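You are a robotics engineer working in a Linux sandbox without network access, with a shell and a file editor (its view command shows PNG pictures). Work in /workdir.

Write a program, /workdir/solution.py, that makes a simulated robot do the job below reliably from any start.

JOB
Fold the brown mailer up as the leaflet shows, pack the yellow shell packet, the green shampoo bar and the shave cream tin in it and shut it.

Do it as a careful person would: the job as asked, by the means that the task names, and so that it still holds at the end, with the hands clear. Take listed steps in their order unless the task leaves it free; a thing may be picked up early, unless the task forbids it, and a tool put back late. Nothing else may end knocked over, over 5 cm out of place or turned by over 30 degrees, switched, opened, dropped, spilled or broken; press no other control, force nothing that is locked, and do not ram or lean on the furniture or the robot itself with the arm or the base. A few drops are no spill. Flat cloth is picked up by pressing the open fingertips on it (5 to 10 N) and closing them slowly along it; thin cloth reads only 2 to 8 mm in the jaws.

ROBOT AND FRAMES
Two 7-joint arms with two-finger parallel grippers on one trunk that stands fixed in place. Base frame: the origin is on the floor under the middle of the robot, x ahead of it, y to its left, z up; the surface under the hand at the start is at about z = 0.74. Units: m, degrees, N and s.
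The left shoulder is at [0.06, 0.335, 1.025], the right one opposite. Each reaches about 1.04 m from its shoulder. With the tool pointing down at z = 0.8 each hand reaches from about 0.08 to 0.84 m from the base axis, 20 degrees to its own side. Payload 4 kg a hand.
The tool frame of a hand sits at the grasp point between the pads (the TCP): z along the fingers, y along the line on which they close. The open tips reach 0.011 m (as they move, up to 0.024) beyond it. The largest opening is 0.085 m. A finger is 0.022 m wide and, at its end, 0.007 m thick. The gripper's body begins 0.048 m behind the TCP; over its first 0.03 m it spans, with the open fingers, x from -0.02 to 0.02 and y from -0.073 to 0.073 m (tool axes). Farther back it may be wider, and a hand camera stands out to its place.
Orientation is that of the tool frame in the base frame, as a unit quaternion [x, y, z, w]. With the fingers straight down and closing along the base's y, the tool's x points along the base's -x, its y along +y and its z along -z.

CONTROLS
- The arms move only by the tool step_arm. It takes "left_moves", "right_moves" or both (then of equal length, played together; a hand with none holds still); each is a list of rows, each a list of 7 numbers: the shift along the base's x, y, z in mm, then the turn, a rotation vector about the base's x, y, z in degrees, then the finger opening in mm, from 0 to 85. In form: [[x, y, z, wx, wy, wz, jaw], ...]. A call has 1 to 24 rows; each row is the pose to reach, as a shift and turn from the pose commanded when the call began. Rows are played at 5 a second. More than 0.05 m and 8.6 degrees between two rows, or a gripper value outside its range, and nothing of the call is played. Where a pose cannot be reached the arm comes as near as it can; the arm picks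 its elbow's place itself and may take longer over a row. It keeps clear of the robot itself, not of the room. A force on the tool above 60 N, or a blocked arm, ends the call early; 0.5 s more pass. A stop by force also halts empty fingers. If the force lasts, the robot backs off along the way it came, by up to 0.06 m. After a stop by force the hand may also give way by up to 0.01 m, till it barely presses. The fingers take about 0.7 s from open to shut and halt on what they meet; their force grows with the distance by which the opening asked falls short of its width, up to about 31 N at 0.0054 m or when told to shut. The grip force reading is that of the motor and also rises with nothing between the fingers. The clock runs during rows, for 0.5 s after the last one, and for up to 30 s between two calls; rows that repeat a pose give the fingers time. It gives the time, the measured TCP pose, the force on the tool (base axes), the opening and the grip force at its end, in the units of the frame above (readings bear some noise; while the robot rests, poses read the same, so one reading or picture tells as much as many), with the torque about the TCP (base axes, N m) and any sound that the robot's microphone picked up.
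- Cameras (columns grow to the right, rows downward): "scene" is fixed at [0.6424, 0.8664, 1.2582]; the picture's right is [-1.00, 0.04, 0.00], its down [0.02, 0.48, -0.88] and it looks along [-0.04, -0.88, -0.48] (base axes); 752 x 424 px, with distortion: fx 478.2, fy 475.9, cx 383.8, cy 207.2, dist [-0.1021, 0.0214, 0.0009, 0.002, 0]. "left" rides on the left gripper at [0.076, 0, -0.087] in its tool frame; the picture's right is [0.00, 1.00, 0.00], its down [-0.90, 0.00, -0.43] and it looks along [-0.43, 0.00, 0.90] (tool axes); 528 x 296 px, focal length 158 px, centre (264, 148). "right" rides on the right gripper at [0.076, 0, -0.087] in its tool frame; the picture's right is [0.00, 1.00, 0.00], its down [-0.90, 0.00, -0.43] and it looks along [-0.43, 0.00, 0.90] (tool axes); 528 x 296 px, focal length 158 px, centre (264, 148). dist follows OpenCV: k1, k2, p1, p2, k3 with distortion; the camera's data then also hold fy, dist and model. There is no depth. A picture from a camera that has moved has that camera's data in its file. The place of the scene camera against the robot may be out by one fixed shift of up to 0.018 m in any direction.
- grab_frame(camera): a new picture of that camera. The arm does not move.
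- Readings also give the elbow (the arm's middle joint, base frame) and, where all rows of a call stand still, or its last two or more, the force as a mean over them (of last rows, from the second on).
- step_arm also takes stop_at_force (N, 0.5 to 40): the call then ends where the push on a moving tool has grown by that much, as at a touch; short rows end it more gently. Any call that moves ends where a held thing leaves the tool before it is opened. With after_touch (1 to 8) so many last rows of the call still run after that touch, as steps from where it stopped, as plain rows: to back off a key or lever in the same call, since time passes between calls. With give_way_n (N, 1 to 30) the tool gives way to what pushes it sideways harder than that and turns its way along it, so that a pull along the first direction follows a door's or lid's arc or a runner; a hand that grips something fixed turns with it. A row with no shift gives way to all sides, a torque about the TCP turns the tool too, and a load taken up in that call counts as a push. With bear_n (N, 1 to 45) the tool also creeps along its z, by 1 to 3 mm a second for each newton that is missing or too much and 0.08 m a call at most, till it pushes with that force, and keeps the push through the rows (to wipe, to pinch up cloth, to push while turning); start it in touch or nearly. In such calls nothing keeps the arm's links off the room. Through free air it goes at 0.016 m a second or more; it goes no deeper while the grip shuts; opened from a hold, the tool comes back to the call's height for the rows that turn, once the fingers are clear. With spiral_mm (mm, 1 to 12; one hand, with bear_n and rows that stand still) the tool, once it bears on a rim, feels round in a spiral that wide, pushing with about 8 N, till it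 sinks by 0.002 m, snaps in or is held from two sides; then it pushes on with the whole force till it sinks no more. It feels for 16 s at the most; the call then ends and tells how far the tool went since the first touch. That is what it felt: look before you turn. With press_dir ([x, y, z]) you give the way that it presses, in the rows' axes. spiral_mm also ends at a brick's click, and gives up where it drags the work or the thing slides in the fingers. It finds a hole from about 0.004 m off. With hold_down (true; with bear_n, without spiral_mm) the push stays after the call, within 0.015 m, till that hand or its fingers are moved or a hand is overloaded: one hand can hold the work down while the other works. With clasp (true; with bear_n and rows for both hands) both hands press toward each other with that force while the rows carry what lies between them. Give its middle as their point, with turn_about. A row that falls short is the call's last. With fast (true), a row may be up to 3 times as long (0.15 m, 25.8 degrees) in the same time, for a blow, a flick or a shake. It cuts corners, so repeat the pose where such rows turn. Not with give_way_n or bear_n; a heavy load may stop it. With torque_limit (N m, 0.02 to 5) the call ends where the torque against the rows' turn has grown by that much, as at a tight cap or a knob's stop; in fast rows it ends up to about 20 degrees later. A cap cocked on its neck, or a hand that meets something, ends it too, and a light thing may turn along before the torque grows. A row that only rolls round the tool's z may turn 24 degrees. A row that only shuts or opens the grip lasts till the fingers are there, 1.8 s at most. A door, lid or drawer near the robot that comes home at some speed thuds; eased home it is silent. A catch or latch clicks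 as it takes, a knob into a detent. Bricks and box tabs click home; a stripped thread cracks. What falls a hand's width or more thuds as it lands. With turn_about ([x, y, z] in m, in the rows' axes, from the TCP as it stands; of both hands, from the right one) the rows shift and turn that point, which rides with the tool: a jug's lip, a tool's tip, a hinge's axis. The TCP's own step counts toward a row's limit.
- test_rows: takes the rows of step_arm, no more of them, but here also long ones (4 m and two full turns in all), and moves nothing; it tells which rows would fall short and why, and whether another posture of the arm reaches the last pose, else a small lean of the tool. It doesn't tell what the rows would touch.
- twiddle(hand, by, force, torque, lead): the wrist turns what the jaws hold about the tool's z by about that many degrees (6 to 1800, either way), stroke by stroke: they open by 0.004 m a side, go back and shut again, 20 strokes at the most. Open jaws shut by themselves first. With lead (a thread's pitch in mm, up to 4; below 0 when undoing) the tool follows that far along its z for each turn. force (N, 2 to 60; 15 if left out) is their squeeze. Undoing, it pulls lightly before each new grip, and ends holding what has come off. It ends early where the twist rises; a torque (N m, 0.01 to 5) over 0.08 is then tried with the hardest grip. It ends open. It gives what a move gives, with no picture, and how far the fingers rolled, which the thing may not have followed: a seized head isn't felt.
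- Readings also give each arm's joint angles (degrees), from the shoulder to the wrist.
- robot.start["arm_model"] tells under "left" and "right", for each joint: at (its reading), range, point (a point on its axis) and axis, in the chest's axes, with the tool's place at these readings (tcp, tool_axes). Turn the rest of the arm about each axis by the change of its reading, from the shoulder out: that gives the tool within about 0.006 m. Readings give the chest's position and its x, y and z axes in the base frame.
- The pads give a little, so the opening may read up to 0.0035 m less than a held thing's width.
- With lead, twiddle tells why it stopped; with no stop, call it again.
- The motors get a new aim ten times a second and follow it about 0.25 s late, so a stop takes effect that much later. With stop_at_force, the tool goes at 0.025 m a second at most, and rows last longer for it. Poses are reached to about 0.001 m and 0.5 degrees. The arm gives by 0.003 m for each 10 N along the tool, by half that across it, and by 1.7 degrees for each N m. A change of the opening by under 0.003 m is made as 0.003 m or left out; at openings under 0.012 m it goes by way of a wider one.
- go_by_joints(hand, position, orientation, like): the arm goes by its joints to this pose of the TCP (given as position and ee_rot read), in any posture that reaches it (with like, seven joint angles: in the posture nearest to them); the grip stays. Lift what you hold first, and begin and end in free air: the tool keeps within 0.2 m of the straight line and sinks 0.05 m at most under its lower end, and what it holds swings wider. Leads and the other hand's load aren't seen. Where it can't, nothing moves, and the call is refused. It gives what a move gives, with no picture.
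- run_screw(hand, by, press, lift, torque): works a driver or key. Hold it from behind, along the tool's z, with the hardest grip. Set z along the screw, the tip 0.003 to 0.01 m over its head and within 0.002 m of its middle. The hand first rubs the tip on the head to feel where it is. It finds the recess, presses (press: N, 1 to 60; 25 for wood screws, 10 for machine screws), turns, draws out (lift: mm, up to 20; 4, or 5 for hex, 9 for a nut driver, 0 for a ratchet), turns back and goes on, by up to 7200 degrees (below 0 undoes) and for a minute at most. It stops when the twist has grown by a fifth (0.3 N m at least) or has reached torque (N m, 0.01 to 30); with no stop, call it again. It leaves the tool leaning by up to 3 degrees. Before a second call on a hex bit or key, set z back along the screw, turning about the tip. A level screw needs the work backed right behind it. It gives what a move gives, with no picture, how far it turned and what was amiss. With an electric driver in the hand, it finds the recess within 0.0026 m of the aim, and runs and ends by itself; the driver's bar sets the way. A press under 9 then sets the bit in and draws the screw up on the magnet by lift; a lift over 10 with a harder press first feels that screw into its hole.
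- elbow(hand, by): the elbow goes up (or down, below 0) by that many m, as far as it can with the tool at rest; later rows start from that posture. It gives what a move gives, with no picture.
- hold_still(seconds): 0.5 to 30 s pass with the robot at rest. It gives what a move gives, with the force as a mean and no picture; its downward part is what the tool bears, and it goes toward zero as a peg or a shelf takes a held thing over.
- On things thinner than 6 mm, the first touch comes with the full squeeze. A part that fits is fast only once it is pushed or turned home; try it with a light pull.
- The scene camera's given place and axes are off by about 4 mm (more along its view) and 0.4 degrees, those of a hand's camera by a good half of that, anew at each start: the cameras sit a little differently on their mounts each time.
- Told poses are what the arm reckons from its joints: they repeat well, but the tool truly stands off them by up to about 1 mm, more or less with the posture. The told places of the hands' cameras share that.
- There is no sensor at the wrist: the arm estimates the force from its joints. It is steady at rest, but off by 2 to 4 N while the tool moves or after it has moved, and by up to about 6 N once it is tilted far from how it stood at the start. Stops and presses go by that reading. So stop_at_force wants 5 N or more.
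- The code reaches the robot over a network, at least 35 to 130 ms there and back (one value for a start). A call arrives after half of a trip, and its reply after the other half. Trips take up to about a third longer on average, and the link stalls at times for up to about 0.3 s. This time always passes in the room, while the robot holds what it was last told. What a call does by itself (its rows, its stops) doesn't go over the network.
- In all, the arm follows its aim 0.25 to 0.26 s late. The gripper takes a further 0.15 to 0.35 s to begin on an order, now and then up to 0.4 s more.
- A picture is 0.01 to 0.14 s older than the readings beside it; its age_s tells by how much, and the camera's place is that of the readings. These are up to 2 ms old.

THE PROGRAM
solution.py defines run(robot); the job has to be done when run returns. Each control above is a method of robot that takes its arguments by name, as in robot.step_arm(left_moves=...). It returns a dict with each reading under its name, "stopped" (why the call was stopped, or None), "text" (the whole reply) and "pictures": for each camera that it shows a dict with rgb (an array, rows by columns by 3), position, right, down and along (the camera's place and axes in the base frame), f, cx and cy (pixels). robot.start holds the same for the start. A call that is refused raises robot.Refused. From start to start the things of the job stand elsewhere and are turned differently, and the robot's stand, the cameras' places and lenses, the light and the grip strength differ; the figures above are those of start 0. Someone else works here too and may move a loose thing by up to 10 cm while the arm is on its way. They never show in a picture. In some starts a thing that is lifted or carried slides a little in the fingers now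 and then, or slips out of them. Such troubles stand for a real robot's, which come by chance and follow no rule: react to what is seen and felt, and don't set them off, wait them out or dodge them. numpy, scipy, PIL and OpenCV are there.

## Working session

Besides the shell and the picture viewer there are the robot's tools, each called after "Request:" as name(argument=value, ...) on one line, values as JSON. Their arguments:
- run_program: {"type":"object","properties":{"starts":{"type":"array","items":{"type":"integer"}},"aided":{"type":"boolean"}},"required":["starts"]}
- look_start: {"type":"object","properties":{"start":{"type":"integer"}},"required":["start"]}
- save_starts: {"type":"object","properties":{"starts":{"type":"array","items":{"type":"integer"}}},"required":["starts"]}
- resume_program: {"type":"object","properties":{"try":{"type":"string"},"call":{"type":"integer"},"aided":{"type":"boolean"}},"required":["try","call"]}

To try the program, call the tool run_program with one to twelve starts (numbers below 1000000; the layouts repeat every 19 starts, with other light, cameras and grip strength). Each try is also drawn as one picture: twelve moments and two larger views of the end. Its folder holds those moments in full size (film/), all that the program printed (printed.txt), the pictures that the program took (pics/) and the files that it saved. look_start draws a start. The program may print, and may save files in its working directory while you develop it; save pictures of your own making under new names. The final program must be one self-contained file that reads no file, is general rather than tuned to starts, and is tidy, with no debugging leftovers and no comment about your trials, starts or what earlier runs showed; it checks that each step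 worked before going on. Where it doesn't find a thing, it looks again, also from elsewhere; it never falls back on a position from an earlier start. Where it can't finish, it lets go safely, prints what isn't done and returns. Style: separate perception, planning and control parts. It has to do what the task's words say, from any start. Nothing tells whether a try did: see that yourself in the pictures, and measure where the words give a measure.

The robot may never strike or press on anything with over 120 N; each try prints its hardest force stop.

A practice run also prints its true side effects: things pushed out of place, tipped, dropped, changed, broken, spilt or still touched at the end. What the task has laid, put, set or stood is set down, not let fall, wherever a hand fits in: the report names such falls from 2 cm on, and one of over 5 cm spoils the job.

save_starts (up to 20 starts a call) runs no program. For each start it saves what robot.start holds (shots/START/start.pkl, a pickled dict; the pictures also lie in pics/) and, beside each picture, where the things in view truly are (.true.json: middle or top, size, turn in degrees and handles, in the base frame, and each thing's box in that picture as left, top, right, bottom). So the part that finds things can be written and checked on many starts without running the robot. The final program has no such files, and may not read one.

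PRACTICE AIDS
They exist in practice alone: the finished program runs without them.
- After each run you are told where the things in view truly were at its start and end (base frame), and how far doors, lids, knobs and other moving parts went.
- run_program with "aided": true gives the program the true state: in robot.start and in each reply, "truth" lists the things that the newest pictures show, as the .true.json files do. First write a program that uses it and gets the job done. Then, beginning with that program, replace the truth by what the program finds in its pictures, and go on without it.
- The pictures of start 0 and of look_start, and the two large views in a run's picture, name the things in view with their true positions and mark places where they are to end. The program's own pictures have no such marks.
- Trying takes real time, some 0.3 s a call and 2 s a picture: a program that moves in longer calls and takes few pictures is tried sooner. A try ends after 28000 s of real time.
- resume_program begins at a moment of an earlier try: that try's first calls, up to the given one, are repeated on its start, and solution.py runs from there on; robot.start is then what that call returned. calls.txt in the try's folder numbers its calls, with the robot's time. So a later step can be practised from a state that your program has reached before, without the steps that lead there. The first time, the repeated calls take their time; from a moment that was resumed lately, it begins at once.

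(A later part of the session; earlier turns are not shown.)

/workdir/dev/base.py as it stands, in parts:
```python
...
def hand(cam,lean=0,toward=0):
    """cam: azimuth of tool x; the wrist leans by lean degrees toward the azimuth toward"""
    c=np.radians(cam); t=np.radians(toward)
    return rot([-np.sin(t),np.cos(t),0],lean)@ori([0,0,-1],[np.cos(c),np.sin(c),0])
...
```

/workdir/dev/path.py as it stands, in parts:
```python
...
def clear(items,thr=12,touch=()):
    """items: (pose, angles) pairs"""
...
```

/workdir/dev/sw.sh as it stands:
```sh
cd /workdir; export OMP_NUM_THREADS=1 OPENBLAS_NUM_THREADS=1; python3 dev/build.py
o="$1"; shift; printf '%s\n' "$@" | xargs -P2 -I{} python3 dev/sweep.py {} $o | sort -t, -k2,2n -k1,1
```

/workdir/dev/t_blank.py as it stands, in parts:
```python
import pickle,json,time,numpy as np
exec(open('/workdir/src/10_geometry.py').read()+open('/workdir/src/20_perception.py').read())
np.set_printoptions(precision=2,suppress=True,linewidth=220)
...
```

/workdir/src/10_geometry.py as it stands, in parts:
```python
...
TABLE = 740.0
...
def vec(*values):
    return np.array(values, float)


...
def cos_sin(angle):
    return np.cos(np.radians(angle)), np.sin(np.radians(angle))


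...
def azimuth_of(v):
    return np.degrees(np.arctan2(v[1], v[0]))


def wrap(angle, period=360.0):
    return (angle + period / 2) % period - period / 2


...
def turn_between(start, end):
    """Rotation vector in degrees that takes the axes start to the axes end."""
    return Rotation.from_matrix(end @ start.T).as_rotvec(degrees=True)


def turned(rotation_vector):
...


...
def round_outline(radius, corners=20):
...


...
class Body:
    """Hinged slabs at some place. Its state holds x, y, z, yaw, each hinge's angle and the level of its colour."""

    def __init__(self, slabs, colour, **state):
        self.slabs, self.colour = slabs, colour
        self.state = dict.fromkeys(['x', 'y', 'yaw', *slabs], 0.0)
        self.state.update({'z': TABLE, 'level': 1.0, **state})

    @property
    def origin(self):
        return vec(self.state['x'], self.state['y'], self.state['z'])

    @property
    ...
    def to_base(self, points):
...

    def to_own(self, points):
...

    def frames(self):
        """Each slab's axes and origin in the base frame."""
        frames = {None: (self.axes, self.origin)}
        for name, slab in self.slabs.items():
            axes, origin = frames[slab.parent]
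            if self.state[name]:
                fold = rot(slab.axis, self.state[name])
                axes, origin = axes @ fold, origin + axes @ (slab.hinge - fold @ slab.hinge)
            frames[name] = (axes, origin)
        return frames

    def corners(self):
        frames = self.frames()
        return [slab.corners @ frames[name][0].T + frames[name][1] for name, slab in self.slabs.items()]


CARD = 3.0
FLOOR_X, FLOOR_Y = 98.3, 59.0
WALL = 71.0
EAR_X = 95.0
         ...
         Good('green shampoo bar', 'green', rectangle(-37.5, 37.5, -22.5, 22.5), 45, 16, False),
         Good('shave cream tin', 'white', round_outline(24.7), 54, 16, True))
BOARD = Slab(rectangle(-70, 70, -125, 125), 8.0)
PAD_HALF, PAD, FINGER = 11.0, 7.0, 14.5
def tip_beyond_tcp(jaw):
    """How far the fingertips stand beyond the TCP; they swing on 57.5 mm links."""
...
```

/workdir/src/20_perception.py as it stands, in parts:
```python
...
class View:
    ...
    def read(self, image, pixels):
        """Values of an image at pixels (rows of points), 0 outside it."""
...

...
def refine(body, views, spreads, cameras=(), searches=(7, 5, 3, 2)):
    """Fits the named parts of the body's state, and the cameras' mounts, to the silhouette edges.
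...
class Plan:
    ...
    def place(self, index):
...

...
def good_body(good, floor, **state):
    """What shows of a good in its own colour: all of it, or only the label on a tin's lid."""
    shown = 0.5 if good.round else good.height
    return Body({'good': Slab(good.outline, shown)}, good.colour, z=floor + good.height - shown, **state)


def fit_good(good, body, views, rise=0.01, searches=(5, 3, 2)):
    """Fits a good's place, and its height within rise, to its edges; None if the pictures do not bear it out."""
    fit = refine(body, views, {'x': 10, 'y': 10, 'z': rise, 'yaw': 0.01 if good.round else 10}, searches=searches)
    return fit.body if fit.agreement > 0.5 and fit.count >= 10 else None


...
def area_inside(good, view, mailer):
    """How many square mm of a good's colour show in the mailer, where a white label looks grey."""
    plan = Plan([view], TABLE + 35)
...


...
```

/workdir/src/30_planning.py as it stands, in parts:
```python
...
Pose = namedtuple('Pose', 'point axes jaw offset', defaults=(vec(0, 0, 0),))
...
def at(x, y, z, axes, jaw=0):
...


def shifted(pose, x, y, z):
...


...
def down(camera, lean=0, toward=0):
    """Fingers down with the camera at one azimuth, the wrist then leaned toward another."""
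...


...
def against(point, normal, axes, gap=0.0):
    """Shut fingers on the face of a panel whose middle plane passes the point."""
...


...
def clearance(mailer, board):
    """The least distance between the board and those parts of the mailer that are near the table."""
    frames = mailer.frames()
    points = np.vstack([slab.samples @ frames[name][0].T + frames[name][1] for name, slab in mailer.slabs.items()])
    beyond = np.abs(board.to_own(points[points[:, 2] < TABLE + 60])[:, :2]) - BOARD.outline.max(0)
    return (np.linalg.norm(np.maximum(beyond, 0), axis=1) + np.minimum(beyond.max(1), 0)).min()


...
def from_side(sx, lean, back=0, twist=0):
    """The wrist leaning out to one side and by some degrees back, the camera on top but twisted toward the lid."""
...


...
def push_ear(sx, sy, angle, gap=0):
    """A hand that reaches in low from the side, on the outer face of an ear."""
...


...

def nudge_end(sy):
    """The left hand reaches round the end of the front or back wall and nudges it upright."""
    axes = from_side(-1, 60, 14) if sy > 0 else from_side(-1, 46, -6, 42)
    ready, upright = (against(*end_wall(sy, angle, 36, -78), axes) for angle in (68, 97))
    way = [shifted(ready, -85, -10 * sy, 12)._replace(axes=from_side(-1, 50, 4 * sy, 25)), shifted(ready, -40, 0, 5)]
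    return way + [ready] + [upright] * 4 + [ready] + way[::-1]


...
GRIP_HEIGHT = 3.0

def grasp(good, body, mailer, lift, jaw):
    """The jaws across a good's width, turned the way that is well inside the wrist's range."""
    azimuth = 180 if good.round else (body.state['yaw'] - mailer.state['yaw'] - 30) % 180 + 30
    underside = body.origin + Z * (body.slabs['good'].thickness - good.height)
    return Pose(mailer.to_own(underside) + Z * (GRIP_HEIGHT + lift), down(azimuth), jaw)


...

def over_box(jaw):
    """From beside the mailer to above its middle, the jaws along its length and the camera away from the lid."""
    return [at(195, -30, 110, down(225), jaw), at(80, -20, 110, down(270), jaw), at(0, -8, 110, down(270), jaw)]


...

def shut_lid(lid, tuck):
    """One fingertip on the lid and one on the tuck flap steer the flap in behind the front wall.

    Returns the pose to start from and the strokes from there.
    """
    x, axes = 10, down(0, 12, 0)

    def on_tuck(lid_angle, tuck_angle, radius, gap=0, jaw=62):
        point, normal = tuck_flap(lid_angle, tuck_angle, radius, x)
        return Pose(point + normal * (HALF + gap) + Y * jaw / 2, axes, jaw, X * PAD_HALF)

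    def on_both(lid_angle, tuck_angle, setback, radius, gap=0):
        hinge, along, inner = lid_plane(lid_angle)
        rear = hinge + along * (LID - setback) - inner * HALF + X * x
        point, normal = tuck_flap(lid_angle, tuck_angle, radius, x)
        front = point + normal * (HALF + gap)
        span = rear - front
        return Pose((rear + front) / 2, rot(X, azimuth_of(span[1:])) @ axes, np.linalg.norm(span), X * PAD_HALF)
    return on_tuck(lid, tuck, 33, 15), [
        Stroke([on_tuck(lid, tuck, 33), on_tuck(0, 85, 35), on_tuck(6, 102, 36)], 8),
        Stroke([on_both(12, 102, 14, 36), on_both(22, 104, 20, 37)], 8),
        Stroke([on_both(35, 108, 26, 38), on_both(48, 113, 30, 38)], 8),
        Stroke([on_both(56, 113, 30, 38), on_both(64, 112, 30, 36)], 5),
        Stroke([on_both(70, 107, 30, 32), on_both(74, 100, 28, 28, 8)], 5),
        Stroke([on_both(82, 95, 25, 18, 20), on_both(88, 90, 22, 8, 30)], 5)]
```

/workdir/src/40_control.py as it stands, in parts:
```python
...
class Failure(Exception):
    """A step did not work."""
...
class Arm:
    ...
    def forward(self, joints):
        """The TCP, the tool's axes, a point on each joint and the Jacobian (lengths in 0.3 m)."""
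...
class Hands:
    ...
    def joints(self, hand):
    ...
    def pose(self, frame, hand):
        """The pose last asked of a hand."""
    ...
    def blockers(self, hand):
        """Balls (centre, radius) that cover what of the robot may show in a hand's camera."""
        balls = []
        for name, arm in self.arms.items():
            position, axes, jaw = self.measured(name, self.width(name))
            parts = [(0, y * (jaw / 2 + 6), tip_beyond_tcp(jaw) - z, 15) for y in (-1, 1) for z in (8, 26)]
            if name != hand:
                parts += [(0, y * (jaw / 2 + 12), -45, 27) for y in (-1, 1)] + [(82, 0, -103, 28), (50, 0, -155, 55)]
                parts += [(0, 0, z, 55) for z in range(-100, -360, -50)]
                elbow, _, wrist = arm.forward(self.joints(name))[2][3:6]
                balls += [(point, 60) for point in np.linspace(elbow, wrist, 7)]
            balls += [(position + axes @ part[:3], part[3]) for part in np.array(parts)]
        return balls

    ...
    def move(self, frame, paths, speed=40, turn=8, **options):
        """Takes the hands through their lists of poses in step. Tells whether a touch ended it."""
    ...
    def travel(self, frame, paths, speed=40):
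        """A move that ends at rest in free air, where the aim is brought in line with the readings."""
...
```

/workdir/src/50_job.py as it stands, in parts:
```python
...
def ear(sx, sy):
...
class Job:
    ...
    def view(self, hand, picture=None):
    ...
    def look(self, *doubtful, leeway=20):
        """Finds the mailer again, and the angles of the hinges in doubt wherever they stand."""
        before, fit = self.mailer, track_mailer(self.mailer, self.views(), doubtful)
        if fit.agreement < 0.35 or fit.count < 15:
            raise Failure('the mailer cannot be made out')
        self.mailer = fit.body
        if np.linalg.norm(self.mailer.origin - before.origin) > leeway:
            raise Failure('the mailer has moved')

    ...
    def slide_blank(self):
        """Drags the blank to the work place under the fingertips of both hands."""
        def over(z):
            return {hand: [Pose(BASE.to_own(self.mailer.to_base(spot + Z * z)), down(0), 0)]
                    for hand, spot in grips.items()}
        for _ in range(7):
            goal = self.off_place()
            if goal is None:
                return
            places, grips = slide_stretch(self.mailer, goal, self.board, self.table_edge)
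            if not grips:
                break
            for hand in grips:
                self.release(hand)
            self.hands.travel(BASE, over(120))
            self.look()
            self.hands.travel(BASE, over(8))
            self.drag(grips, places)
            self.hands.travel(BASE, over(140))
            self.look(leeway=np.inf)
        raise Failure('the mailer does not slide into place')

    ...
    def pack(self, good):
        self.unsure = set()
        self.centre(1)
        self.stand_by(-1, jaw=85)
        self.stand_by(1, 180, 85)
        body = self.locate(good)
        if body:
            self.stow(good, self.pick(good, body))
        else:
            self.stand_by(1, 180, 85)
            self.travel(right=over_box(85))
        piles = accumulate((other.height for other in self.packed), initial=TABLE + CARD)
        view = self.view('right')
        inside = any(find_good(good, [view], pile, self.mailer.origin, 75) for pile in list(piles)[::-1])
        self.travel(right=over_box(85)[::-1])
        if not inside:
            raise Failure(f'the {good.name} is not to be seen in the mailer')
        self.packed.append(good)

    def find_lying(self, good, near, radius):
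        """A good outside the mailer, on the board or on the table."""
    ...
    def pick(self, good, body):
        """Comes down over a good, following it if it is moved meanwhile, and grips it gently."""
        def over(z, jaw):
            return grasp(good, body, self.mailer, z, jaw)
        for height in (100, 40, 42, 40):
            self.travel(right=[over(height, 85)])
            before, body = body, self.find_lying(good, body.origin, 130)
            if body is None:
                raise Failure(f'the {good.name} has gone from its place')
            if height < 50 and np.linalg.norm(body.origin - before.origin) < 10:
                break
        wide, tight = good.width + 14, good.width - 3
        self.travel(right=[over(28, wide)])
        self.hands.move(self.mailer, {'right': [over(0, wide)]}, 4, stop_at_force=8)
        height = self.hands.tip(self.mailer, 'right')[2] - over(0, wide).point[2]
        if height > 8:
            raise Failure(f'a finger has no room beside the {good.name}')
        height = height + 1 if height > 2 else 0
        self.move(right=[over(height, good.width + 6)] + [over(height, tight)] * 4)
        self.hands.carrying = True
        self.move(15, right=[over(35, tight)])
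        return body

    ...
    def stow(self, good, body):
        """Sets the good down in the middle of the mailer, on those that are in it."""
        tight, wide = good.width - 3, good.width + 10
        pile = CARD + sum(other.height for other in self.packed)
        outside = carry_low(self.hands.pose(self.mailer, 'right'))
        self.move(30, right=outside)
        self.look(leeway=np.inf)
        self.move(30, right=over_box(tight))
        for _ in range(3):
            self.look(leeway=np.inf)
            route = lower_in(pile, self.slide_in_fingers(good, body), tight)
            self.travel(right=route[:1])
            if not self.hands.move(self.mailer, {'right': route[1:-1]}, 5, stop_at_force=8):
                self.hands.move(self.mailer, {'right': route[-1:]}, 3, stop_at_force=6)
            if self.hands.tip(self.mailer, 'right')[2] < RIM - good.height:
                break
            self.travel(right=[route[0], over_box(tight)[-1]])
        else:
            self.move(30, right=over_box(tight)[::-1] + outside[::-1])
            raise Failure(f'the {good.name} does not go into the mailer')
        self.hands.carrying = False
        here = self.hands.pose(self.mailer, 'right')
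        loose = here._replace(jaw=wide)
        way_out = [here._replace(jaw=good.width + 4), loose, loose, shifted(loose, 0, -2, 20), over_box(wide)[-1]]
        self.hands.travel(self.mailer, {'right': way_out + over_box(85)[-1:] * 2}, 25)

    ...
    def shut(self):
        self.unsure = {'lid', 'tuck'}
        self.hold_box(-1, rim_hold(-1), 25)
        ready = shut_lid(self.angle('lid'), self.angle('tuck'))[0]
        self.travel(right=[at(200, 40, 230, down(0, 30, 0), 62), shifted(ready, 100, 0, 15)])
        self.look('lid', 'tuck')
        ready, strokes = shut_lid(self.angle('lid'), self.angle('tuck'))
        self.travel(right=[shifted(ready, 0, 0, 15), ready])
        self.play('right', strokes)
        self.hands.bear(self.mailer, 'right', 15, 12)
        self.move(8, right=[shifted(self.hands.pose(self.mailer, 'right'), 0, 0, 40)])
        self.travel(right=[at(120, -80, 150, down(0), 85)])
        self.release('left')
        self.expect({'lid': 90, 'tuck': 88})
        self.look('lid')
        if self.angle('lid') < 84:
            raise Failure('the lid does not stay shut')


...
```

View /workdir/tmp/a.png

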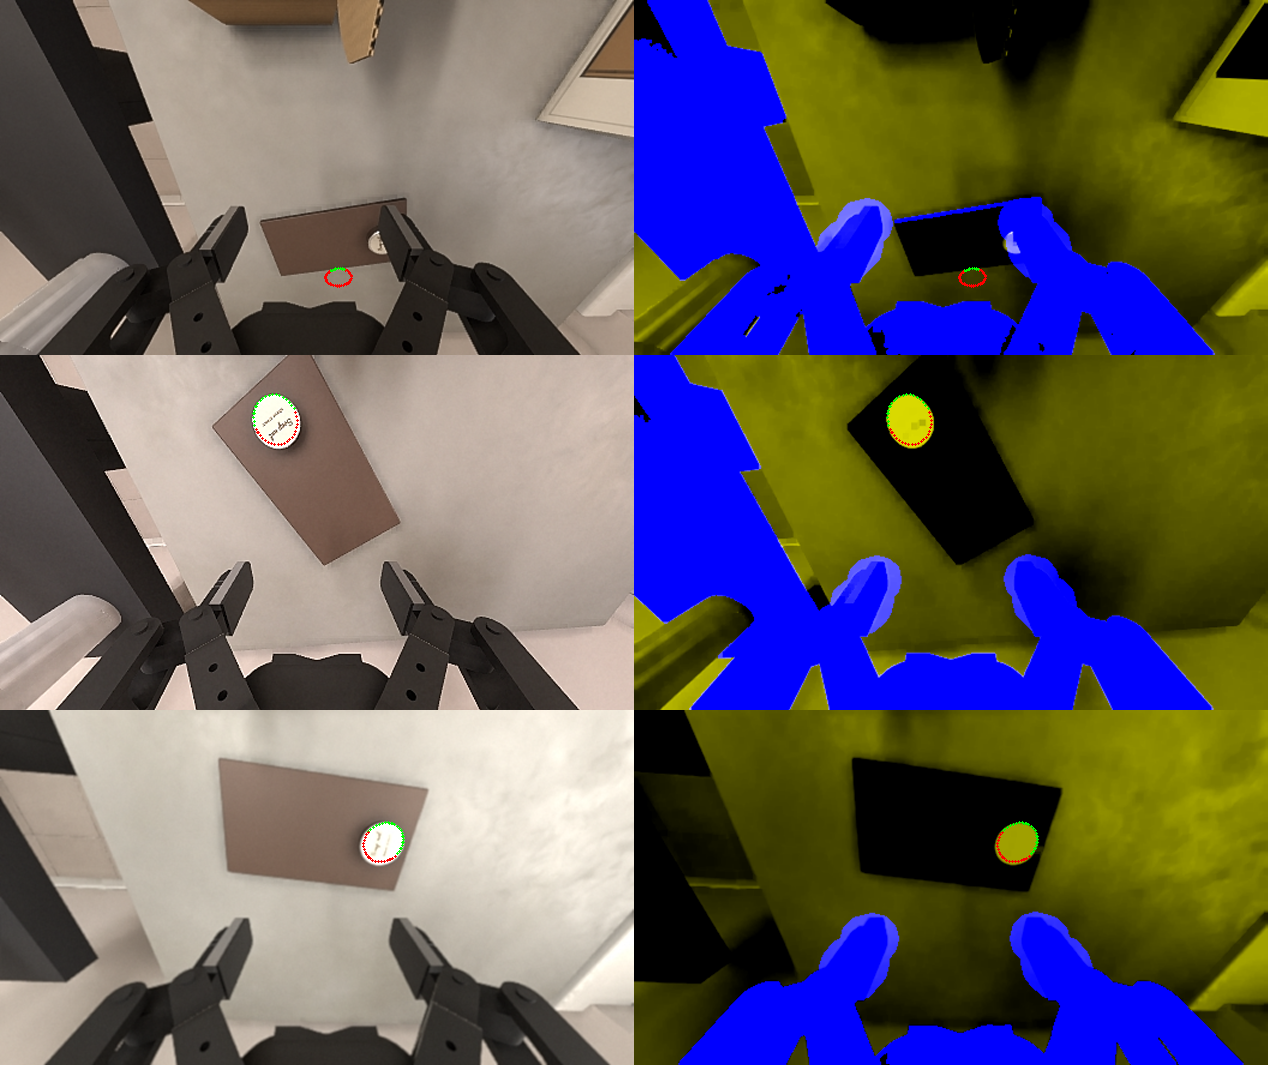

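```bash
cd /workdir; python3 - <<'E'
p='src/10_geometry.py'; s=open(p).read()
s=s.replace("round_outline(24.7)","round_outline(25.7)")
s=s.replace('''    """Hinged slabs at some place. Its state holds x, y, z, yaw, each hinge's angle and the level of its colour."""''','''    """Hinged slabs at some place.

    Its state holds x, y, z, yaw, each hinge's angle, its apparent size and the level of its colour.
    """''')
s=s.replace("self.state.update({'z': TABLE, 'level': 1.0, **state})","self.state.update({'z': TABLE, 'size': 1.0, 'level': 1.0, **state})")
s=s.replace("frames = {None: (self.axes, self.origin)}","frames = {None: (self.axes * self.state['size'], self.origin)}")
open(p,'w').write(s)
p='src/20_perception.py'; s=open(p).read()
s=s.replace('''    """What shows of a good in its own colour: all of it, or only the label on a tin's lid."""''','''    """What shows of a good in its own colour: all of it, or the label on a tin's lid and more or less of its rim."""''')
s=s.replace('''    fit = refine(body, views, {'x': 10, 'y': 10, 'z': rise, 'yaw': 0.01 if good.round else 10}, searches=searches)
''','''    spreads = {'x': 10, 'y': 10, 'z': rise, **({'size': 0.04} if good.round else {'yaw': 10})}
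    fit = refine(body, views, spreads, searches=searches)
''')
open(p,'w').write(s)
E
python3 tmp/g3.py | tail -9
```

```text
044_start1 24 miss 2 max err 1.2
044_start10 45 miss 0 max err 2.6
044_start12 39 miss 0 max err 2.7
044_start7 23 miss 2 max err 2.1
045_start0 3 miss 0 max err 1.5
045_start10 3 miss 0 max err 2.3
045_start12 12 miss 0 max err 2.1
045_start16 3 miss 0 max err 1.4
045_start3 3 miss 0 max err 2.2
```

```bash
cd /workdir; cat tmp/e3.py | head -40; grep -n "def push_ear" -A22 runs/044_start1/solution.py; grep -n "== 5" -A22 runs/045_start16/log.txt | cut -c1-170
```

```text
exec(open('/workdir/dev/path.py').read())
def show(hand,P,place,ra,every=1):
    Q=joints(hand,P,place,ra)
    for i in range(0,len(P),every):
        r=Q[Q[:,9]==i]
        if len(r): print(i,r[-1,:8],end=' | ' if i%2==0 else '\n')
    print()
ready,st=raise_side(1,6); P=[shifted(ready,0,0,50),ready]+[p for s in st for p in s.poses[::2]+s.poses[-1:]]+[push_side(1,92,60)]
for pl in ((490,160,-103),):
  show('right',P,pl,(0,1)); show('right',P,pl,(0,1,11,12,13,14,15,16,17,18,19))
ready,st=shut_lid(-6,67); P=[ready]+[p for s in st for p in s.poses]
show('right',P,(450,160,-100),(0,1))
830:def push_ear(sx, sy, angle, gap=0):
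831-    """A hand that reaches in low from the side, on the outer face of an ear."""
832-    c, s = cos_sin(angle)
833-    wrist = outward(sx) + sx * sy * 12 * (1 - np.clip(angle / 130, 0, 1))
834-    axes = down(wrist + 180, 60, wrist) if sy > 0 else down(wrist + 180 - 25 * sx, 55, wrist)
835-    return against(vec(sx * (EAR_X + 29 * c), sy * (60 - 29 * s), 16), vec(sx * s, sy * c, 0), axes, gap)
836-
837-
838-def fold_ear(sx, sy, angle):
839-    """The way round the tip of an ear that stands at an angle, the stroke that folds it and the way out."""
840-    start = int(np.clip(angle + 9, -40, 60))
841-    ready, clear = push_ear(sx, sy, start, 22), push_ear(sx, sy, 80, 6)
842-    way_in = [ready._replace(point=vec(185 * sx, 95 * sy, 35)), shifted(ready, 58 * sx, 20 * sy, 15),
843-              shifted(ready, 20 * sx, 14 * sy, 4), ready]
844-    stroke = [push_ear(sx, sy, step) for step in (*range(start, 130, 20), 135, 150)]
845-    return way_in, stroke, [push_ear(sx, sy, 125), push_ear(sx, sy, 105), clear, shifted(clear, 65 * sx, 0, 15)]
846-
847-
848-def push_side(sx, angle, radius):
849-    return against(*side_wall(sx, angle, radius), down(outward(sx) + 180, 45, outward(sx)))
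850-
851-
852-def raise_side(sx, overlap):
113:== 5 fold the right ears in (call 132, 489s real)
114-#133 239s r:[241 -30 130] F[1 -1 1] w14 [-0.5 2. -0.1] 
115-#134 241s r:[239 -29 130] F[1 0 1] w14 [-0.5 2. -0.1] 
116-#135 242s l:[-48 -5 4] F[1 3 11] w12 [-1.6 0.1 -0.5] 
117-#136 244s l:[-57 17 4] F[1 -3 10] w13 [-9.2 17.6 -1.3] 
118-#137 ! stopped in row 3 (left hand): the held thing left the tool; 
119-#138 247s l:[-146 -30 112] F[0 1 0] w12 [-2.1 -2.6 -1.3] 
120- L21 ag0.97 n460 sp[0.2 0.2 0.] err [-0. 1.1 -0.3]
121-#141 248s r:[240 -30 130] F[-1 -1 -1] w14 [-0. 1.1 -0.3] 
122-#142 250s r:[240 -30 130] F[0 0 -2] w14 [-0. 1.1 -0.3] 
123-#143 252s l:[-240 -31 130] F[0 1 0] w12 [0. 1. -0.4] 
124-#144 253s l:[-239 -31 130] F[0 1 0] w12 [0. 1. -0.4] 
125-#145 255s l:[-56 -24 97] F[0 1 0] w12 [-0.1 0.8 -0.5] 
126- L22 ag0.91 n385 sp[0.2 0.2 0.1] err [-0.9 0.9 -0.5]
127-#148 260s l:[-47 -5 12] F[0 3 1] w12 [-0.9 0.9 -0.5] 
128-#149 261s l:[-46 -4 4] F[0 3 2] w12 [-0.9 0.9 -0.5] 
129-#150 262s l:[-46 -4 3] F[-1 -4 28] w13 [-0.9 0.9 -0.5] 
130-#151 264s l:[-46 -5 3] F[1 1 28] w13 [-0.9 0.9 -0.5] 
131-#153 elbow right
132-#155 elbow right
133-#156 272s r:[190 -1 45] F[0 1 0] w0 ey-404 [-0.8 1.1 -0.4] 
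134- L23 ag0.91 n199 sp[0.1 0.3 0.1] err [-0.1 0.9 -0.6] RFE-46/-44.8 RBE-41/-41.0
135-#159 elbow right
```

```bash
cd /workdir; sed -n 136,150p runs/045_start16/log.txt | cut -c1-150; cat > tmp/e5.py <<'E'
exec(open('/workdir/dev/path.py').read())
def dense(P,n=3):
    o=[]
    for a,b in zip(P,P[1:]):
        for t in np.arange(n)/n: o.append(Pose(a.point+t*(b.point-a.point),turned(t*turn_between(a.axes,b.axes))@a.axes,a.jaw))
    return o+P[-1:]
def test(fe,pe,sx=1):
    c='R' if sx>0 else 'L'
    for ang in (-52,-44,-30,-10,20,45):
        wi,st,wo=fe(sx,-1,ang); A={'F':90,'B':88,'LID':-6,c+'BE':86,c+'FE':ang}
        print(ang,'in:',clear([(p,A) for p in dense(wi+[pe(sx,-1,ang,0)])[:-3]],12))
    print('stroke',clear([(pe(sx,-1,a),{**A,c+'FE':a}) for a in range(-45,161,10)],10,touch=(c+'FE',)))
test(fold_ear,push_ear)
def pe2(sx, sy, angle, gap=0):
    c, s = cos_sin(angle)
    back = sy * np.interp(angle, (0, 130, 160), (12, 0, -6))
    axes = from_side(sx, 60, back) if sy > 0 else from_side(sx, np.interp(angle, (-40, 90), (46, 55)), back, 42)
    r=29 if sy>0 else np.interp(angle,(-40,40),(46,29))
    return against(vec(sx * (EAR_X + r * c), sy * (60 - r * s), 16), vec(sx * s, sy * c, 0), axes, gap)
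def fe2(sx,sy,angle):
    start = int(np.clip(angle + 9, -40, 60)); ready=shifted(pe2(sx,sy,start),0,-32,0)
    way_in = [at(170 * sx, -40, 85, from_side(sx, 45, 5, 35)),
                  shifted(ready, 14 * sx, 0, 70)._replace(axes=from_side(sx, 45, -3, 42)), shifted(ready, 4 * sx, 0, 25)]
    return way_in+[ready],0,0
test(fe2,pe2)
E
python3 tmp/e5.py
```

```text
#160 276s r:[98 110 16] F[1 1 0] w0 [-0.1 0.9 -0.6] B91 RBE-45
#161 280s r:[72 37 16] F[5 -2 0] w0 j7=162 [-0. 0.8 -0.5] B84 RBE148
#163 286s r:[179 35 30] F[-1 -1 0] w0 [-0.1 0.9 -0.6] B83 RBE85
#164 289s r:[88 -119 15] F[2 -1 1] w0 [-0.1 1.1 -0.5] 
#165 292s r:[73 -35 16] F[3 0 1] w0 [-0.1 1.1 -0.5] RFE145
#167 297s r:[180 -34 32] F[-1 -1 -1] w0 [-0.1 1.1 -0.5] F86 RFE82
#168 300s r:[189 0 45] F[0 0 -1] w0 [-0.1 1.1 -0.5] 
 L24 ag0.89 n177 sp[0.1 0.3 0.1] err [-0.2 0.8 -0.6] RFE86/81.7 RBE86/84.8
== 6 fold the left ears in (call 170, 595s real)
#171 302s l:[-148 -34 106] F[0 1 0] w12 [-1.2 -0.6 -0.6] 
#172 304s l:[-240 -30 130] F[0 1 0] w12 [-1.2 -0.6 -0.6] 
#173 307s l:[-240 -30 130] F[0 1 0] w12 [-1.2 -0.6 -0.6] 
#174 310s r:[240 -30 130] F[1 -1 0] w15 [-1.2 -0.6 -0.6] 
#175 elbow right
#176 317s r:[240 -30 130] F[1 -1 1] w15 [-1.2 -0.6 -0.6] 
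-52 in: RFE/foll+=-3@9
-44 in: RFE/foll+=0@9
-30 in: RFE/foll+=9@9
-10 in: 
20 in: 
45 in: RO/back+=2@9 RT/back+=5@9 RI/back+=8@9
stroke RFE/spring+=-6@1 RO/back+=2@18 base/back+=2@18 F/back-=6@19
-52 in: 
-44 in: 
-30 in: 
-10 in: 
20 in: 
45 in: RO/back+=8@9
stroke RFE/spring-=1@0 RO/back+=2@18 base/back+=2@18 F/back-=6@19
```

```bash
cd /workdir; python3 - <<'E'
p='src/10_geometry.py'; s=open(p).read()
s=s.replace('''        return [slab.corners @ frames[name][0].T + frames[name][1] for name, slab in self.slabs.items()]
''','''        return [slab.corners @ frames[name][0].T + frames[name][1] for name, slab in self.slabs.items()]

    def edge_points(self):
        frames = self.frames()
        return np.vstack([slab.samples @ frames[name][0].T + frames[name][1] for name, slab in self.slabs.items()])
''')
s+='''

def hand_balls(jaw):
    """Balls (x, y, z, radius) in the tool's frame that cover a hand. The first four are its fingertips."""
    tips = [(0, y * (jaw / 2 + 6), tip_beyond_tcp(jaw) - z, 15) for y in (-1, 1) for z in (8, 26)]
    knuckles = [(0, y * (jaw / 2 + 12), -45, 27) for y in (-1, 1)]
    cameras, wrist = [(82, 0, -103, 28), (50, 0, -155, 55)], [(0, 0, z, 55) for z in range(-100, -360, -50)]
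    return np.array(tips + knuckles + cameras + wrist)
'''
open(p,'w').write(s)

p='src/40_control.py'; s=open(p).read()
a=s.index("            parts = [(0, y * (jaw / 2 + 6)"); b=s.index("        return balls")
s=s[:a]+'''            parts = hand_balls(jaw)[:4 if name == hand else None]
            balls += [(position + axes @ part[:3], part[3]) for part in parts]
            if name != hand:
                elbow, _, wrist = arm.forward(self.joints(name))[2][3:6]
                balls += [(point, 60) for point in np.linspace(elbow, wrist, 7)]
'''+s[b:]
open(p,'w').write(s)

p='src/30_planning.py'; s=open(p).read()
s=s.replace('''    frames = mailer.frames()
    points = np.vstack([slab.samples @ frames[name][0].T + frames[name][1] for name, slab in mailer.slabs.items()])
''','''    points = mailer.edge_points()
''')
a=s.index("def push_ear("); b=s.index("def nudge_end(")
s=s[:a]+'''def push_ear(sx, sy, angle, gap=0):
    """A hand that reaches in low from the side, on the outer face of an ear."""
    c, s = cos_sin(angle)
    back = sy * np.interp(angle, (0, 130, 160), (12, 0, -6))
    if sy > 0:
        axes, radius = from_side(sx, 60, back), 29
    else:
        axes = from_side(sx, np.interp(angle, (-40, 90), (46, 55)), back, 42)
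        radius = np.interp(angle, (-40, 40), (46, 29))
    return against(vec(sx * (EAR_X + radius * c), sy * (60 - radius * s), 16), vec(sx * s, sy * c, 0), axes, gap)


def fold_ear(sx, sy, angle):
    """The way round or over an ear that stands at an angle, the stroke that folds it and the way out."""
    start = int(np.clip(angle + 9, -40, 60))
    if sy > 0:
        ready = push_ear(sx, sy, start, 22)
        way_in = [at(185 * sx, 90, 38, from_side(sx, 55, 4, 10)),
                  shifted(ready, 56 * sx, 20, 15)._replace(axes=from_side(sx, 58, 6)), shifted(ready, 20 * sx, 14, 4)]
    else:
        ready = shifted(push_ear(sx, sy, start), 0, -32, 0)
        way_in = [at(170 * sx, -40, 85, from_side(sx, 45, 5, 35)),
                  shifted(ready, 14 * sx, 0, 70)._replace(axes=from_side(sx, 45, -3, 42)),
                  shifted(ready, 4 * sx, 0, 25)]
    stroke = [push_ear(sx, sy, step) for step in (*range(start, 130, 20), 135, 150, 160)]
    clear = push_ear(sx, sy, 80, 6)
    away = shifted(clear, 65 * sx, 0, 15)._replace(axes=from_side(sx, 55, 4 * sy, 25))
    return way_in + [ready], stroke, [push_ear(sx, sy, step) for step in (140, 120, 100)] + [clear, away]


'''+s[b:]
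a=s.index("def grasp("); b=s.index("def over_box(")
s=s[:a]+'''def grasp(good, body, mailer, azimuth, lift=0, jaw=85):
    """The jaws across a good's width, with the camera near an azimuth."""
    if not good.round:
        azimuth += wrap(body.state['yaw'] - mailer.state['yaw'] - azimuth, 180)
    underside = body.origin + Z * (body.slabs['good'].thickness - good.height)
    return Pose(mailer.to_own(underside) + Z * (GRIP_HEIGHT + lift), down(azimuth), jaw)


def grasp_azimuth(good, body, mailer, last):
    """A camera azimuth inside the wrist's range that leaves room beside the mailer, if possible near the last."""
    across = (body.state['yaw'] - mailer.state['yaw']) % 180
    options = np.arange(0, 181, 45) if good.round else across + vec(-180, 0, 180)
    edges, balls = mailer.to_own(mailer.edge_points()), hand_balls(85)

    def worth(azimuth):
        point, axes = grasp(good, body, mailer, azimuth)[:2]
        centres = point + (balls[:, :3] - Z * tip_beyond_tcp(85)) @ axes.T
        room = (np.linalg.norm(edges[:, None] - centres, axis=-1) - balls[:, 3]).min()
        return min(room, 30) - abs(azimuth - last) / 20
    return max(options[(options > -35) & (options < 225)], key=worth)


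def carry_low(start):
    """From a pose over the board round the mailer's wing to its side, just above the other goods."""
    (x, y, _), azimuth = start.point, (azimuth_of(start.axes[:, 0]) + 80) % 360 - 80
    out = 290 if y > -10 else min(max(x, 200), 290)
    return [start, at(max(x, out), y, 46, start.axes, start.jaw),
            at(out, -10, 46, down((azimuth + 225) / 2), start.jaw), at(200, -30, 46, down(225), start.jaw)]


'''+s[b:]
open(p,'w').write(s)

p='src/50_job.py'; s=open(p).read()
s=s.replace('''        if np.linalg.norm(self.mailer.origin - before.origin) > leeway:
''','''        ends = (-FLOOR_X * X, FLOOR_X * X)
        if np.linalg.norm(self.mailer.to_base(ends) - before.to_base(ends), axis=1).max() > leeway:
''')
a=s.index("        piles = accumulate("); b=s.index("        self.travel(right=over_box(85)[::-1])")
s=s[:a]+'''        inside = area_inside(good, self.view('right'), self.mailer) > 400
'''+s[b:]
a=s.index("        def over(z, jaw):"); b=s.index("        wide, tight = good.width + 14")
s=s[:a]+'''        def over(z, jaw=85):
            return grasp(good, body, self.mailer, azimuth, z, jaw)
        azimuth, moved = azimuth_of(self.hands.pose(self.mailer, 'right').axes[:, 0]) % 360, True
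        for _ in range(6):
            if moved:
                last, azimuth = azimuth, grasp_azimuth(good, body, self.mailer, azimuth)
                self.travel(right=[over(100)._replace(axes=down((last + azimuth) / 2)), over(100)])
            else:
                self.travel(right=[over(40)])
            before, body = body, self.find_lying(good, body.origin, 130)
            if body is None:
                raise Failure(f'the {good.name} has gone from its place')
            close, moved = not moved, np.linalg.norm(body.origin - before.origin) > 12
            if close and not moved:
                break
        else:
            raise Failure(f'the {good.name} does not lie still')
'''+s[b:]
s=s.replace('''        self.move(30, right=outside)
        self.look(leeway=np.inf)
''','''        self.move(30, right=outside)
        self.look()
''')
s=s.replace('''            self.look(leeway=np.inf)
            route = lower_in''','''            self.look(leeway=60)
            route = lower_in''')
open(p,'w').write(s)
E
cat > tmp/e6.py <<'E'
exec(open('/workdir/dev/path.py').read())
import inspect
SRC=open('/workdir/src/30_planning.py').read(); SRC=SRC[SRC.index('def shut_lid'):]
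def variant(x,az,lean):
    s=SRC.replace("x, axes = 10, down(0, 12, 0)",f"x, axes = {x}, down({az}, {lean}, 0)")
    if az==180: s=s.replace("X * PAD_HALF","-X * PAD_HALF")
    g=dict(globals()); exec(s,g); return g['shut_lid']
for v in ((10,0,12),(10,0,25),(25,180,18),(25,180,30)):
    ready,st=variant(*v)(-6,67); P=[shifted(ready,100,0,15),ready]+[p for s in st for p in s.poses]
    for pl in ((450,160,-100),(450,230,-90),(450,230,-98),(500,230,-90),(450,290,-90),(480,290,-90)):
        Q=joints('right',P,pl,(0,1)); Q=Q[Q[:,9]>0]; A=ARMS['right']; E=np.array([A.forward(q[:7])[2][[3,5]] for q in Q])
        mast=min(np.hypot(p[0]+30,p[1]) for e,w in E for p in np.linspace(e,w,4))
        print(v,pl,'j1 %.0f j4 %.0f..%.0f j5 %.0f j6 %.0f..%.0f j7 %.0f..%.0f mast %.0f short %.0f'%(Q[:,0].max(),Q[:,3].min(),Q[:,3].max(),abs(Q[:,4]).max(),Q[:,5].min(),Q[:,5].max(),Q[:,6].min(),Q[:,6].max(),mast,Q[:,8].max()),E[-1].round().tolist())
E
python3 tmp/e6.py
```

```text
(10, 0, 12) (450, 160, -100) j1 98 j4 51..98 j5 15 j6 22..75 j7 -175..-131 mast 57 short 0 [[189.0, -80.0, 1338.0], [335.0, 111.0, 1135.0]]
(10, 0, 12) (450, 230, -90) j1 94 j4 16..92 j5 17 j6 21..93 j7 -164..-128 mast 72 short 0 [[199.0, -54.0, 1311.0], [345.0, 162.0, 1135.0]]
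(10, 0, 12) (450, 230, -98) j1 95 j4 28..85 j5 15 j6 30..86 j7 -175..-136 mast 70 short 0 [[189.0, -43.0, 1304.0], [337.0, 177.0, 1135.0]]
(10, 0, 12) (500, 230, -90) j1 90 j4 2..88 j5 28 j6 21..117 j7 -151..-128 mast 99 short 264 [[211.0, -40.0, 1290.0], [395.0, 162.0, 1135.0]]
(10, 0, 12) (450, 290, -90) j1 95 j4 2..78 j5 28 j6 30..117 j7 -159..-135 mast 69 short 299 [[177.0, -7.0, 1269.0], [345.0, 222.0, 1135.0]]
(10, 0, 12) (480, 290, -90) j1 94 j4 2..76 j5 38 j6 31..117 j7 -169..-134 mast 78 short 366 [[175.0, 7.0, 1249.0], [375.0, 222.0, 1135.0]]
(10, 0, 25) (450, 160, -100) j1 97 j4 69..113 j5 28 j6 -3..57 j7 -147..-117 mast 70 short 0 [[216.0, -125.0, 1358.0], [325.0, 40.0, 1114.0]]
(10, 0, 25) (450, 230, -90) j1 88 j4 48..105 j5 29 j6 -3..69 j7 -131..-116 mast 111 short 0 [[224.0, -97.0, 1334.0], [348.0, 90.0, 1114.0]]
(10, 0, 25) (450, 230, -98) j1 97 j4 55..101 j5 27 j6 5..62 j7 -152..-123 mast 57 short 0 [[203.0, -81.0, 1333.0], [330.0, 106.0, 1114.0]]
(10, 0, 25) (500, 230, -90) j1 79 j4 30..101 j5 29 j6 -3..78 j7 -125..-116 mast 160 short 0 [[250.0, -96.0, 1319.0], [398.0, 90.0, 1114.0]]
(10, 0, 25) (450, 290, -90) j1 91 j4 28..94 j5 27 j6 5..76 j7 -142..-123 mast 90 short 0 [[213.0, -58.0, 1307.0], [348.0, 150.0, 1114.0]]
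(10, 0, 25) (480, 290, -90) j1 86 j4 7..91 j5 28 j6 5..87 j7 -138..-123 mast 118 short 0 [[229.0, -57.0, 1297.0], [378.0, 150.0, 1114.0]]
(25, 180, 18) (450, 160, -100) j1 98 j4 63..108 j5 16 j6 9..63 j7 -0..50 mast 62 short 0 [[219.0, -124.0, 1355.0], [328.0, 63.0, 1127.0]]
(25, 180, 18) (450, 230, -90) j1 93 j4 39..101 j5 13 j6 8..76 j7 16..54 mast 85 short 0 [[231.0, -97.0, 1331.0], [346.0, 113.0, 1127.0]]
(25, 180, 18) (450, 230, -98) j1 95 j4 47..96 j5 16 j6 17..70 j7 -0..46 mast 69 short 0 [[215.0, -83.0, 1328.0], [331.0, 129.0, 1127.0]]
(25, 180, 18) (500, 230, -90) j1 84 j4 15..97 j5 13 j6 8..89 j7 23..55 mast 128 short 0 [[258.0, -98.0, 1315.0], [396.0, 113.0, 1127.0]]
(25, 180, 18) (450, 290, -90) j1 91 j4 8..89 j5 12 j6 16..92 j7 12..48 mast 90 short 0 [[225.0, -59.0, 1301.0], [346.0, 173.0, 1127.0]]
(25, 180, 18) (480, 290, -90) j1 87 j4 2..87 j5 16 j6 16..117 j7 18..49 mast 111 short 258 [[237.0, -56.0, 1291.0], [376.0, 173.0, 1127.0]]
(25, 180, 30) (450, 160, -100) j1 86 j4 78..120 j5 28 j6 -17..48 j7 43..67 mast 128 short 0 [[247.0, -161.0, 1362.0], [320.0, -0.0, 1102.0]]
(25, 180, 30) (450, 230, -90) j1 75 j4 58..112 j5 27 j6 -16..59 j7 57..68 mast 180 short 0 [[264.0, -138.0, 1339.0], [350.0, 49.0, 1102.0]]
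(25, 180, 30) (450, 230, -98) j1 92 j4 65..109 j5 25 j6 -8..52 j7 36..60 mast 89 short 0 [[236.0, -117.0, 1342.0], [326.0, 65.0, 1102.0]]
(25, 180, 30) (500, 230, -90) j1 64 j4 44..107 j5 27 j6 -15..67 j7 61..68 mast 230 short 0 [[285.0, -140.0, 1325.0], [400.0, 49.0, 1102.0]]
(25, 180, 30) (450, 290, -90) j1 84 j4 44..101 j5 25 j6 -7..64 j7 47..61 mast 131 short 0 [[250.0, -96.0, 1318.0], [350.0, 109.0, 1102.0]]
(25, 180, 30) (480, 290, -90) j1 78 j4 34..99 j5 25 j6 -6..70 j7 50..61 mast 161 short 0 [[265.0, -97.0, 1309.0], [380.0, 109.0, 1102.0]]
```

```bash
cd /workdir; python3 - <<'E'
p='src/30_planning.py'; s=open(p).read()
s=s.replace("x, axes = 10, down(0, 12, 0)","x, axes = 20, down(180, 28, 0)")
a=s.index("def shut_lid"); s=s[:a]+s[a:].replace("X * PAD_HALF","-X * PAD_HALF")
open(p,'w').write(s)
p='src/50_job.py'; s=open(p).read()
s=s.replace("self.travel(right=[at(200, 40, 230, down(0, 30, 0), 62), shifted(ready, 100, 0, 15)])","self.travel(right=[at(220, 20, 200, down(150, 15, 0), 62), shifted(ready, 100, 0, 15)])")
open(p,'w').write(s)
E
cat > tmp/e7.py <<'E'
exec(open('/workdir/dev/path.py').read())
SRC=open('/workdir/src/30_planning.py').read(); SRC=SRC[SRC.index('def shut_lid'):]
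LT=[(-6,67),(-6,67),(0,85),(6,102),(12,102),(22,104),(35,108),(48,113),(56,113),(64,112),(70,107),(74,100),(82,95),(88,90)]
for new in (0,1):
    s=SRC if new else SRC.replace("20, down(180, 28, 0)","10, down(0, 12, 0)").replace("-X * PAD","X * PAD"); g=dict(globals()); exec(s,g)
    ready,st=g['shut_lid'](-6,67); P=[ready]+[p for s in st for p in s.poses]
    A={'F':90,'B':90,**{c+k:90 for c in 'LR' for k in ('O','T','I','FE','BE')},'LW':97,'RW':97}
    for i,(p,(l,t)) in enumerate(zip(P,LT)): print(new,l,t,clear([(p,{**A,'LID':l,'T':t})],7))
E
python3 tmp/e7.py | cut -c1-110; bash dev/sw.sh "-s 10:16" 470,230,-90 470,230,-97 470,230,-84 450,230,-90 495,230,-90 450,280,-90 470,280,-90 465,260,-95
```

```text
0 -6 67 
0 -6 67 T/pad+=-1@0
0 0 85 T/pad+=-0@0
0 6 102 T/pad+=-0@0
0 12 102 T/pad+=-0@0 LID/pad-=1@0
0 22 104 T/pad+=-0@0 LID/pad-=1@0
0 35 108 T/pad+=-1@0 LID/pad-=1@0
0 48 113 T/pad+=-1@0 LID/pad-=1@0
0 56 113 T/pad+=-1@0 LID/pad-=1@0
0 64 112 T/pad+=-1@0 LID/pad-=1@0
0 70 107 T/pad+=-1@0 LID/pad-=0@0 F/pad+=3@0
0 74 100 LID/pad-=0@0 F/pad+=4@0
0 82 95 LID/pad-=0@0
0 88 90 LID/pad-=-0@0
1 -6 67 
1 -6 67 T/back-=-2@0
1 0 85 T/pad-=-0@0
1 6 102 T/pad-=-0@0
1 12 102 T/pad-=-0@0 LID/pad+=1@0
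1 22 104 T/pad-=-0@0 LID/pad+=1@0
1 35 108 T/pad-=-1@0 LID/pad+=1@0
1 48 113 T/pad-=-1@0 LID/pad+=1@0
1 56 113 T/pad-=-1@0 LID/pad+=1@0
1 64 112 T/pad-=-1@0 LID/pad+=1@0
1 70 107 T/pad-=-1@0 LID/pad+=0@0 F/pad-=3@0
1 74 100 LID/pad+=0@0 F/pad-=4@0
1 82 95 LID/pad+=0@0
1 88 90 LID/pad+=-0@0Traceback (most recent call last):
  File "/workdir/dev/sweep.py", line 58, in <module>
    if ',' in a: one(tuple(map(int,a.split(','))))
                 ~~~^^^^^^^^^^^^^^^^^^^^^^^^^^^^^^
  File "/workdir/dev/sweep.py", line 46, in one
    try: steps[i][1]()
         ~~~~~~~~~~~^^
  File "/workdir/solution.py", line 1736, in pack
    inside = area_inside(good, self.view('right'), self.mailer) > 400
             ~~~~~~~~~~~^^^^^^^^^^^^^^^^^^^^^^^^^^^^^^^^^^^^^^^
  File "/workdir/solution.py", line 574, in area_inside
    plan = Plan([view], TABLE + 35)
  File "/workdir/solution.py", line 465, in __init__
    local = view.to_camera(self.points)
            ^^^^^^^^^^^^^^
AttributeError: 'NoneType' object has no attribute 'to_camera'
Traceback (most recent call last):
  File "/workdir/dev/sweep.py", line 58, in <module>
    if ',' in a: one(tuple(map(int,a.split(','))))
                 ~~~^^^^^^^^^^^^^^^^^^^^^^^^^^^^^^
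  File "/workdir/dev/sweep.py", line 46, in one
    try: steps[i][1]()
         ~~~~~~~~~~~^^
  File "/workdir/solution.py", line 1736, in pack
    inside = area_inside(good, self.view('right'), self.mailer) > 400
             ~~~~~~~~~~~^^^^^^^^^^^^^^^^^^^^^^^^^^^^^^^^^^^^^^^
  File "/workdir/solution.py", line 574, in area_inside
    plan = Plan([view], TABLE + 35)
  File "/workdir/solution.py", line 465, in __init__
    local = view.to_camera(self.points)
            ^^^^^^^^^^^^^^
AttributeError: 'NoneType' object has no attribute 'to_camera'
Traceback (most recent call last):
  File "/workdir/dev/sweep.py", line 58, in <module>
    if ',' in a: one(tuple(map(int,a.split(','))))
                 ~~~^^^^^^^^^^^^^^^^^^^^^^^^^^^^^^
  File "/workdir/dev/sweep.py", line 46, in one
    try: steps[i][1]()
         ~~~~~~~~~~~^^
  File "/workdir/solution.py", line 1736, in pack
    inside = area_inside(good, self.view('right'), self.mailer) > 400
             ~~~~~~~~~~~^^^^^^^^^^^^^^^^^^^^^^^^^^^^^^^^^^^^^^^
  File "/workdir/solution.py", line 574, in area_inside
    plan = Plan([view], TABLE + 35)
  File "/workdir/solution.py", line 465, in __init__
    local = view.to_camera(self.points)
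            ^^^^^^^^^^^^^^
AttributeError: 'NoneType' object has no attribute 'to_camera'
Traceback (most recent call last):
  File "/workdir/dev/sweep.py", line 58, in <module>
    if ',' in a: one(tuple(map(int,a.split(','))))
                 ~~~^^^^^^^^^^^^^^^^^^^^^^^^^^^^^^
  File "/workdir/dev/sweep.py", line 46, in one
    try: steps[i][1]()
         ~~~~~~~~~~~^^
  File "/workdir/solution.py", line 1736, in pack
    inside = area_inside(good, self.view('right'), self.mailer) > 400
             ~~~~~~~~~~~^^^^^^^^^^^^^^^^^^^^^^^^^^^^^^^^^^^^^^^
  File "/workdir/solution.py", line 574, in area_inside
    plan = Plan([view], TABLE + 35)
  File "/workdir/solution.py", line 465, in __init__
    local = view.to_camera(self.points)
            ^^^^^^^^^^^^^^
AttributeError: 'NoneType' object has no attribute 'to_camera'
Traceback (most recent call last):
  File "/workdir/dev/sweep.py", line 58, in <module>
    if ',' in a: one(tuple(map(int,a.split(','))))
                 ~~~^^^^^^^^^^^^^^^^^^^^^^^^^^^^^^
  File "/workdir/dev/sweep.py", line 46, in one
    try: steps[i][1]()
         ~~~~~~~~~~~^^
  File "/workdir/solution.py", line 1736, in pack
    inside = area_inside(good, self.view('right'), self.mailer) > 400
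             ~~~~~~~~~~~^^^^^^^^^^^^^^^^^^^^^^^^^^^^^^^^^^^^^^^
  File "/workdir/solution.py", line 574, in area_inside
    plan = Plan([view], TABLE + 35)
  File "/workdir/solution.py", line 465, in __init__
    local = view.to_camera(self.points)
            ^^^^^^^^^^^^^^
AttributeError: 'NoneType' object has no attribute 'to_camera'
Traceback (most recent call last):
  File "/workdir/dev/sweep.py", line 58, in <module>
    if ',' in a: one(tuple(map(int,a.split(','))))
                 ~~~^^^^^^^^^^^^^^^^^^^^^^^^^^^^^^
  File "/workdir/dev/sweep.py", line 46, in one
    try: steps[i][1]()
         ~~~~~~~~~~~^^
  File "/workdir/solution.py", line 1736, in pack
    inside = area_inside(good, self.view('right'), self.mailer) > 400
             ~~~~~~~~~~~^^^^^^^^^^^^^^^^^^^^^^^^^^^^^^^^^^^^^^^
  File "/workdir/solution.py", line 574, in area_inside
    plan = Plan([view], TABLE + 35)
  File "/workdir/solution.py", line 465, in __init__
    local = view.to_camera(self.points)
            ^^^^^^^^^^^^^^
AttributeError: 'NoneType' object has no attribute 'to_camera'
Traceback (most recent call last):
  File "/workdir/dev/sweep.py", line 58, in <module>
    if ',' in a: one(tuple(map(int,a.split(','))))
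                 ~~~^^^^^^^^^^^^^^^^^^^^^^^^^^^^^^
  File "/workdir/dev/sweep.py", line 46, in one
    try: steps[i][1]()
         ~~~~~~~~~~~^^
  File "/workdir/solution.py", line 1736, in pack
    inside = area_inside(good, self.view('right'), self.mailer) > 400
             ~~~~~~~~~~~^^^^^^^^^^^^^^^^^^^^^^^^^^^^^^^^^^^^^^^
  File "/workdir/solution.py", line 574, in area_inside
    plan = Plan([view], TABLE + 35)
  File "/workdir/solution.py", line 465, in __init__
    local = view.to_camera(self.points)
            ^^^^^^^^^^^^^^
AttributeError: 'NoneType' object has no attribute 'to_camera'
Traceback (most recent call last):
  File "/workdir/dev/sweep.py", line 58, in <module>
    if ',' in a: one(tuple(map(int,a.split(','))))
                 ~~~^^^^^^^^^^^^^^^^^^^^^^^^^^^^^^
  File "/workdir/dev/sweep.py", line 46, in one
    try: steps[i][1]()
         ~~~~~~~~~~~^^
  File "/workdir/solution.py", line 1736, in pack
    inside = area_inside(good, self.view('right'), self.mailer) > 400
             ~~~~~~~~~~~^^^^^^^^^^^^^^^^^^^^^^^^^^^^^^^^^^^^^^^
  File "/workdir/solution.py", line 574, in area_inside
    plan = Plan([view], TABLE + 35)
  File "/workdir/solution.py", line 465, in __init__
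    local = view.to_camera(self.points)
            ^^^^^^^^^^^^^^
AttributeError: 'NoneType' object has no attribute 'to_camera'
```

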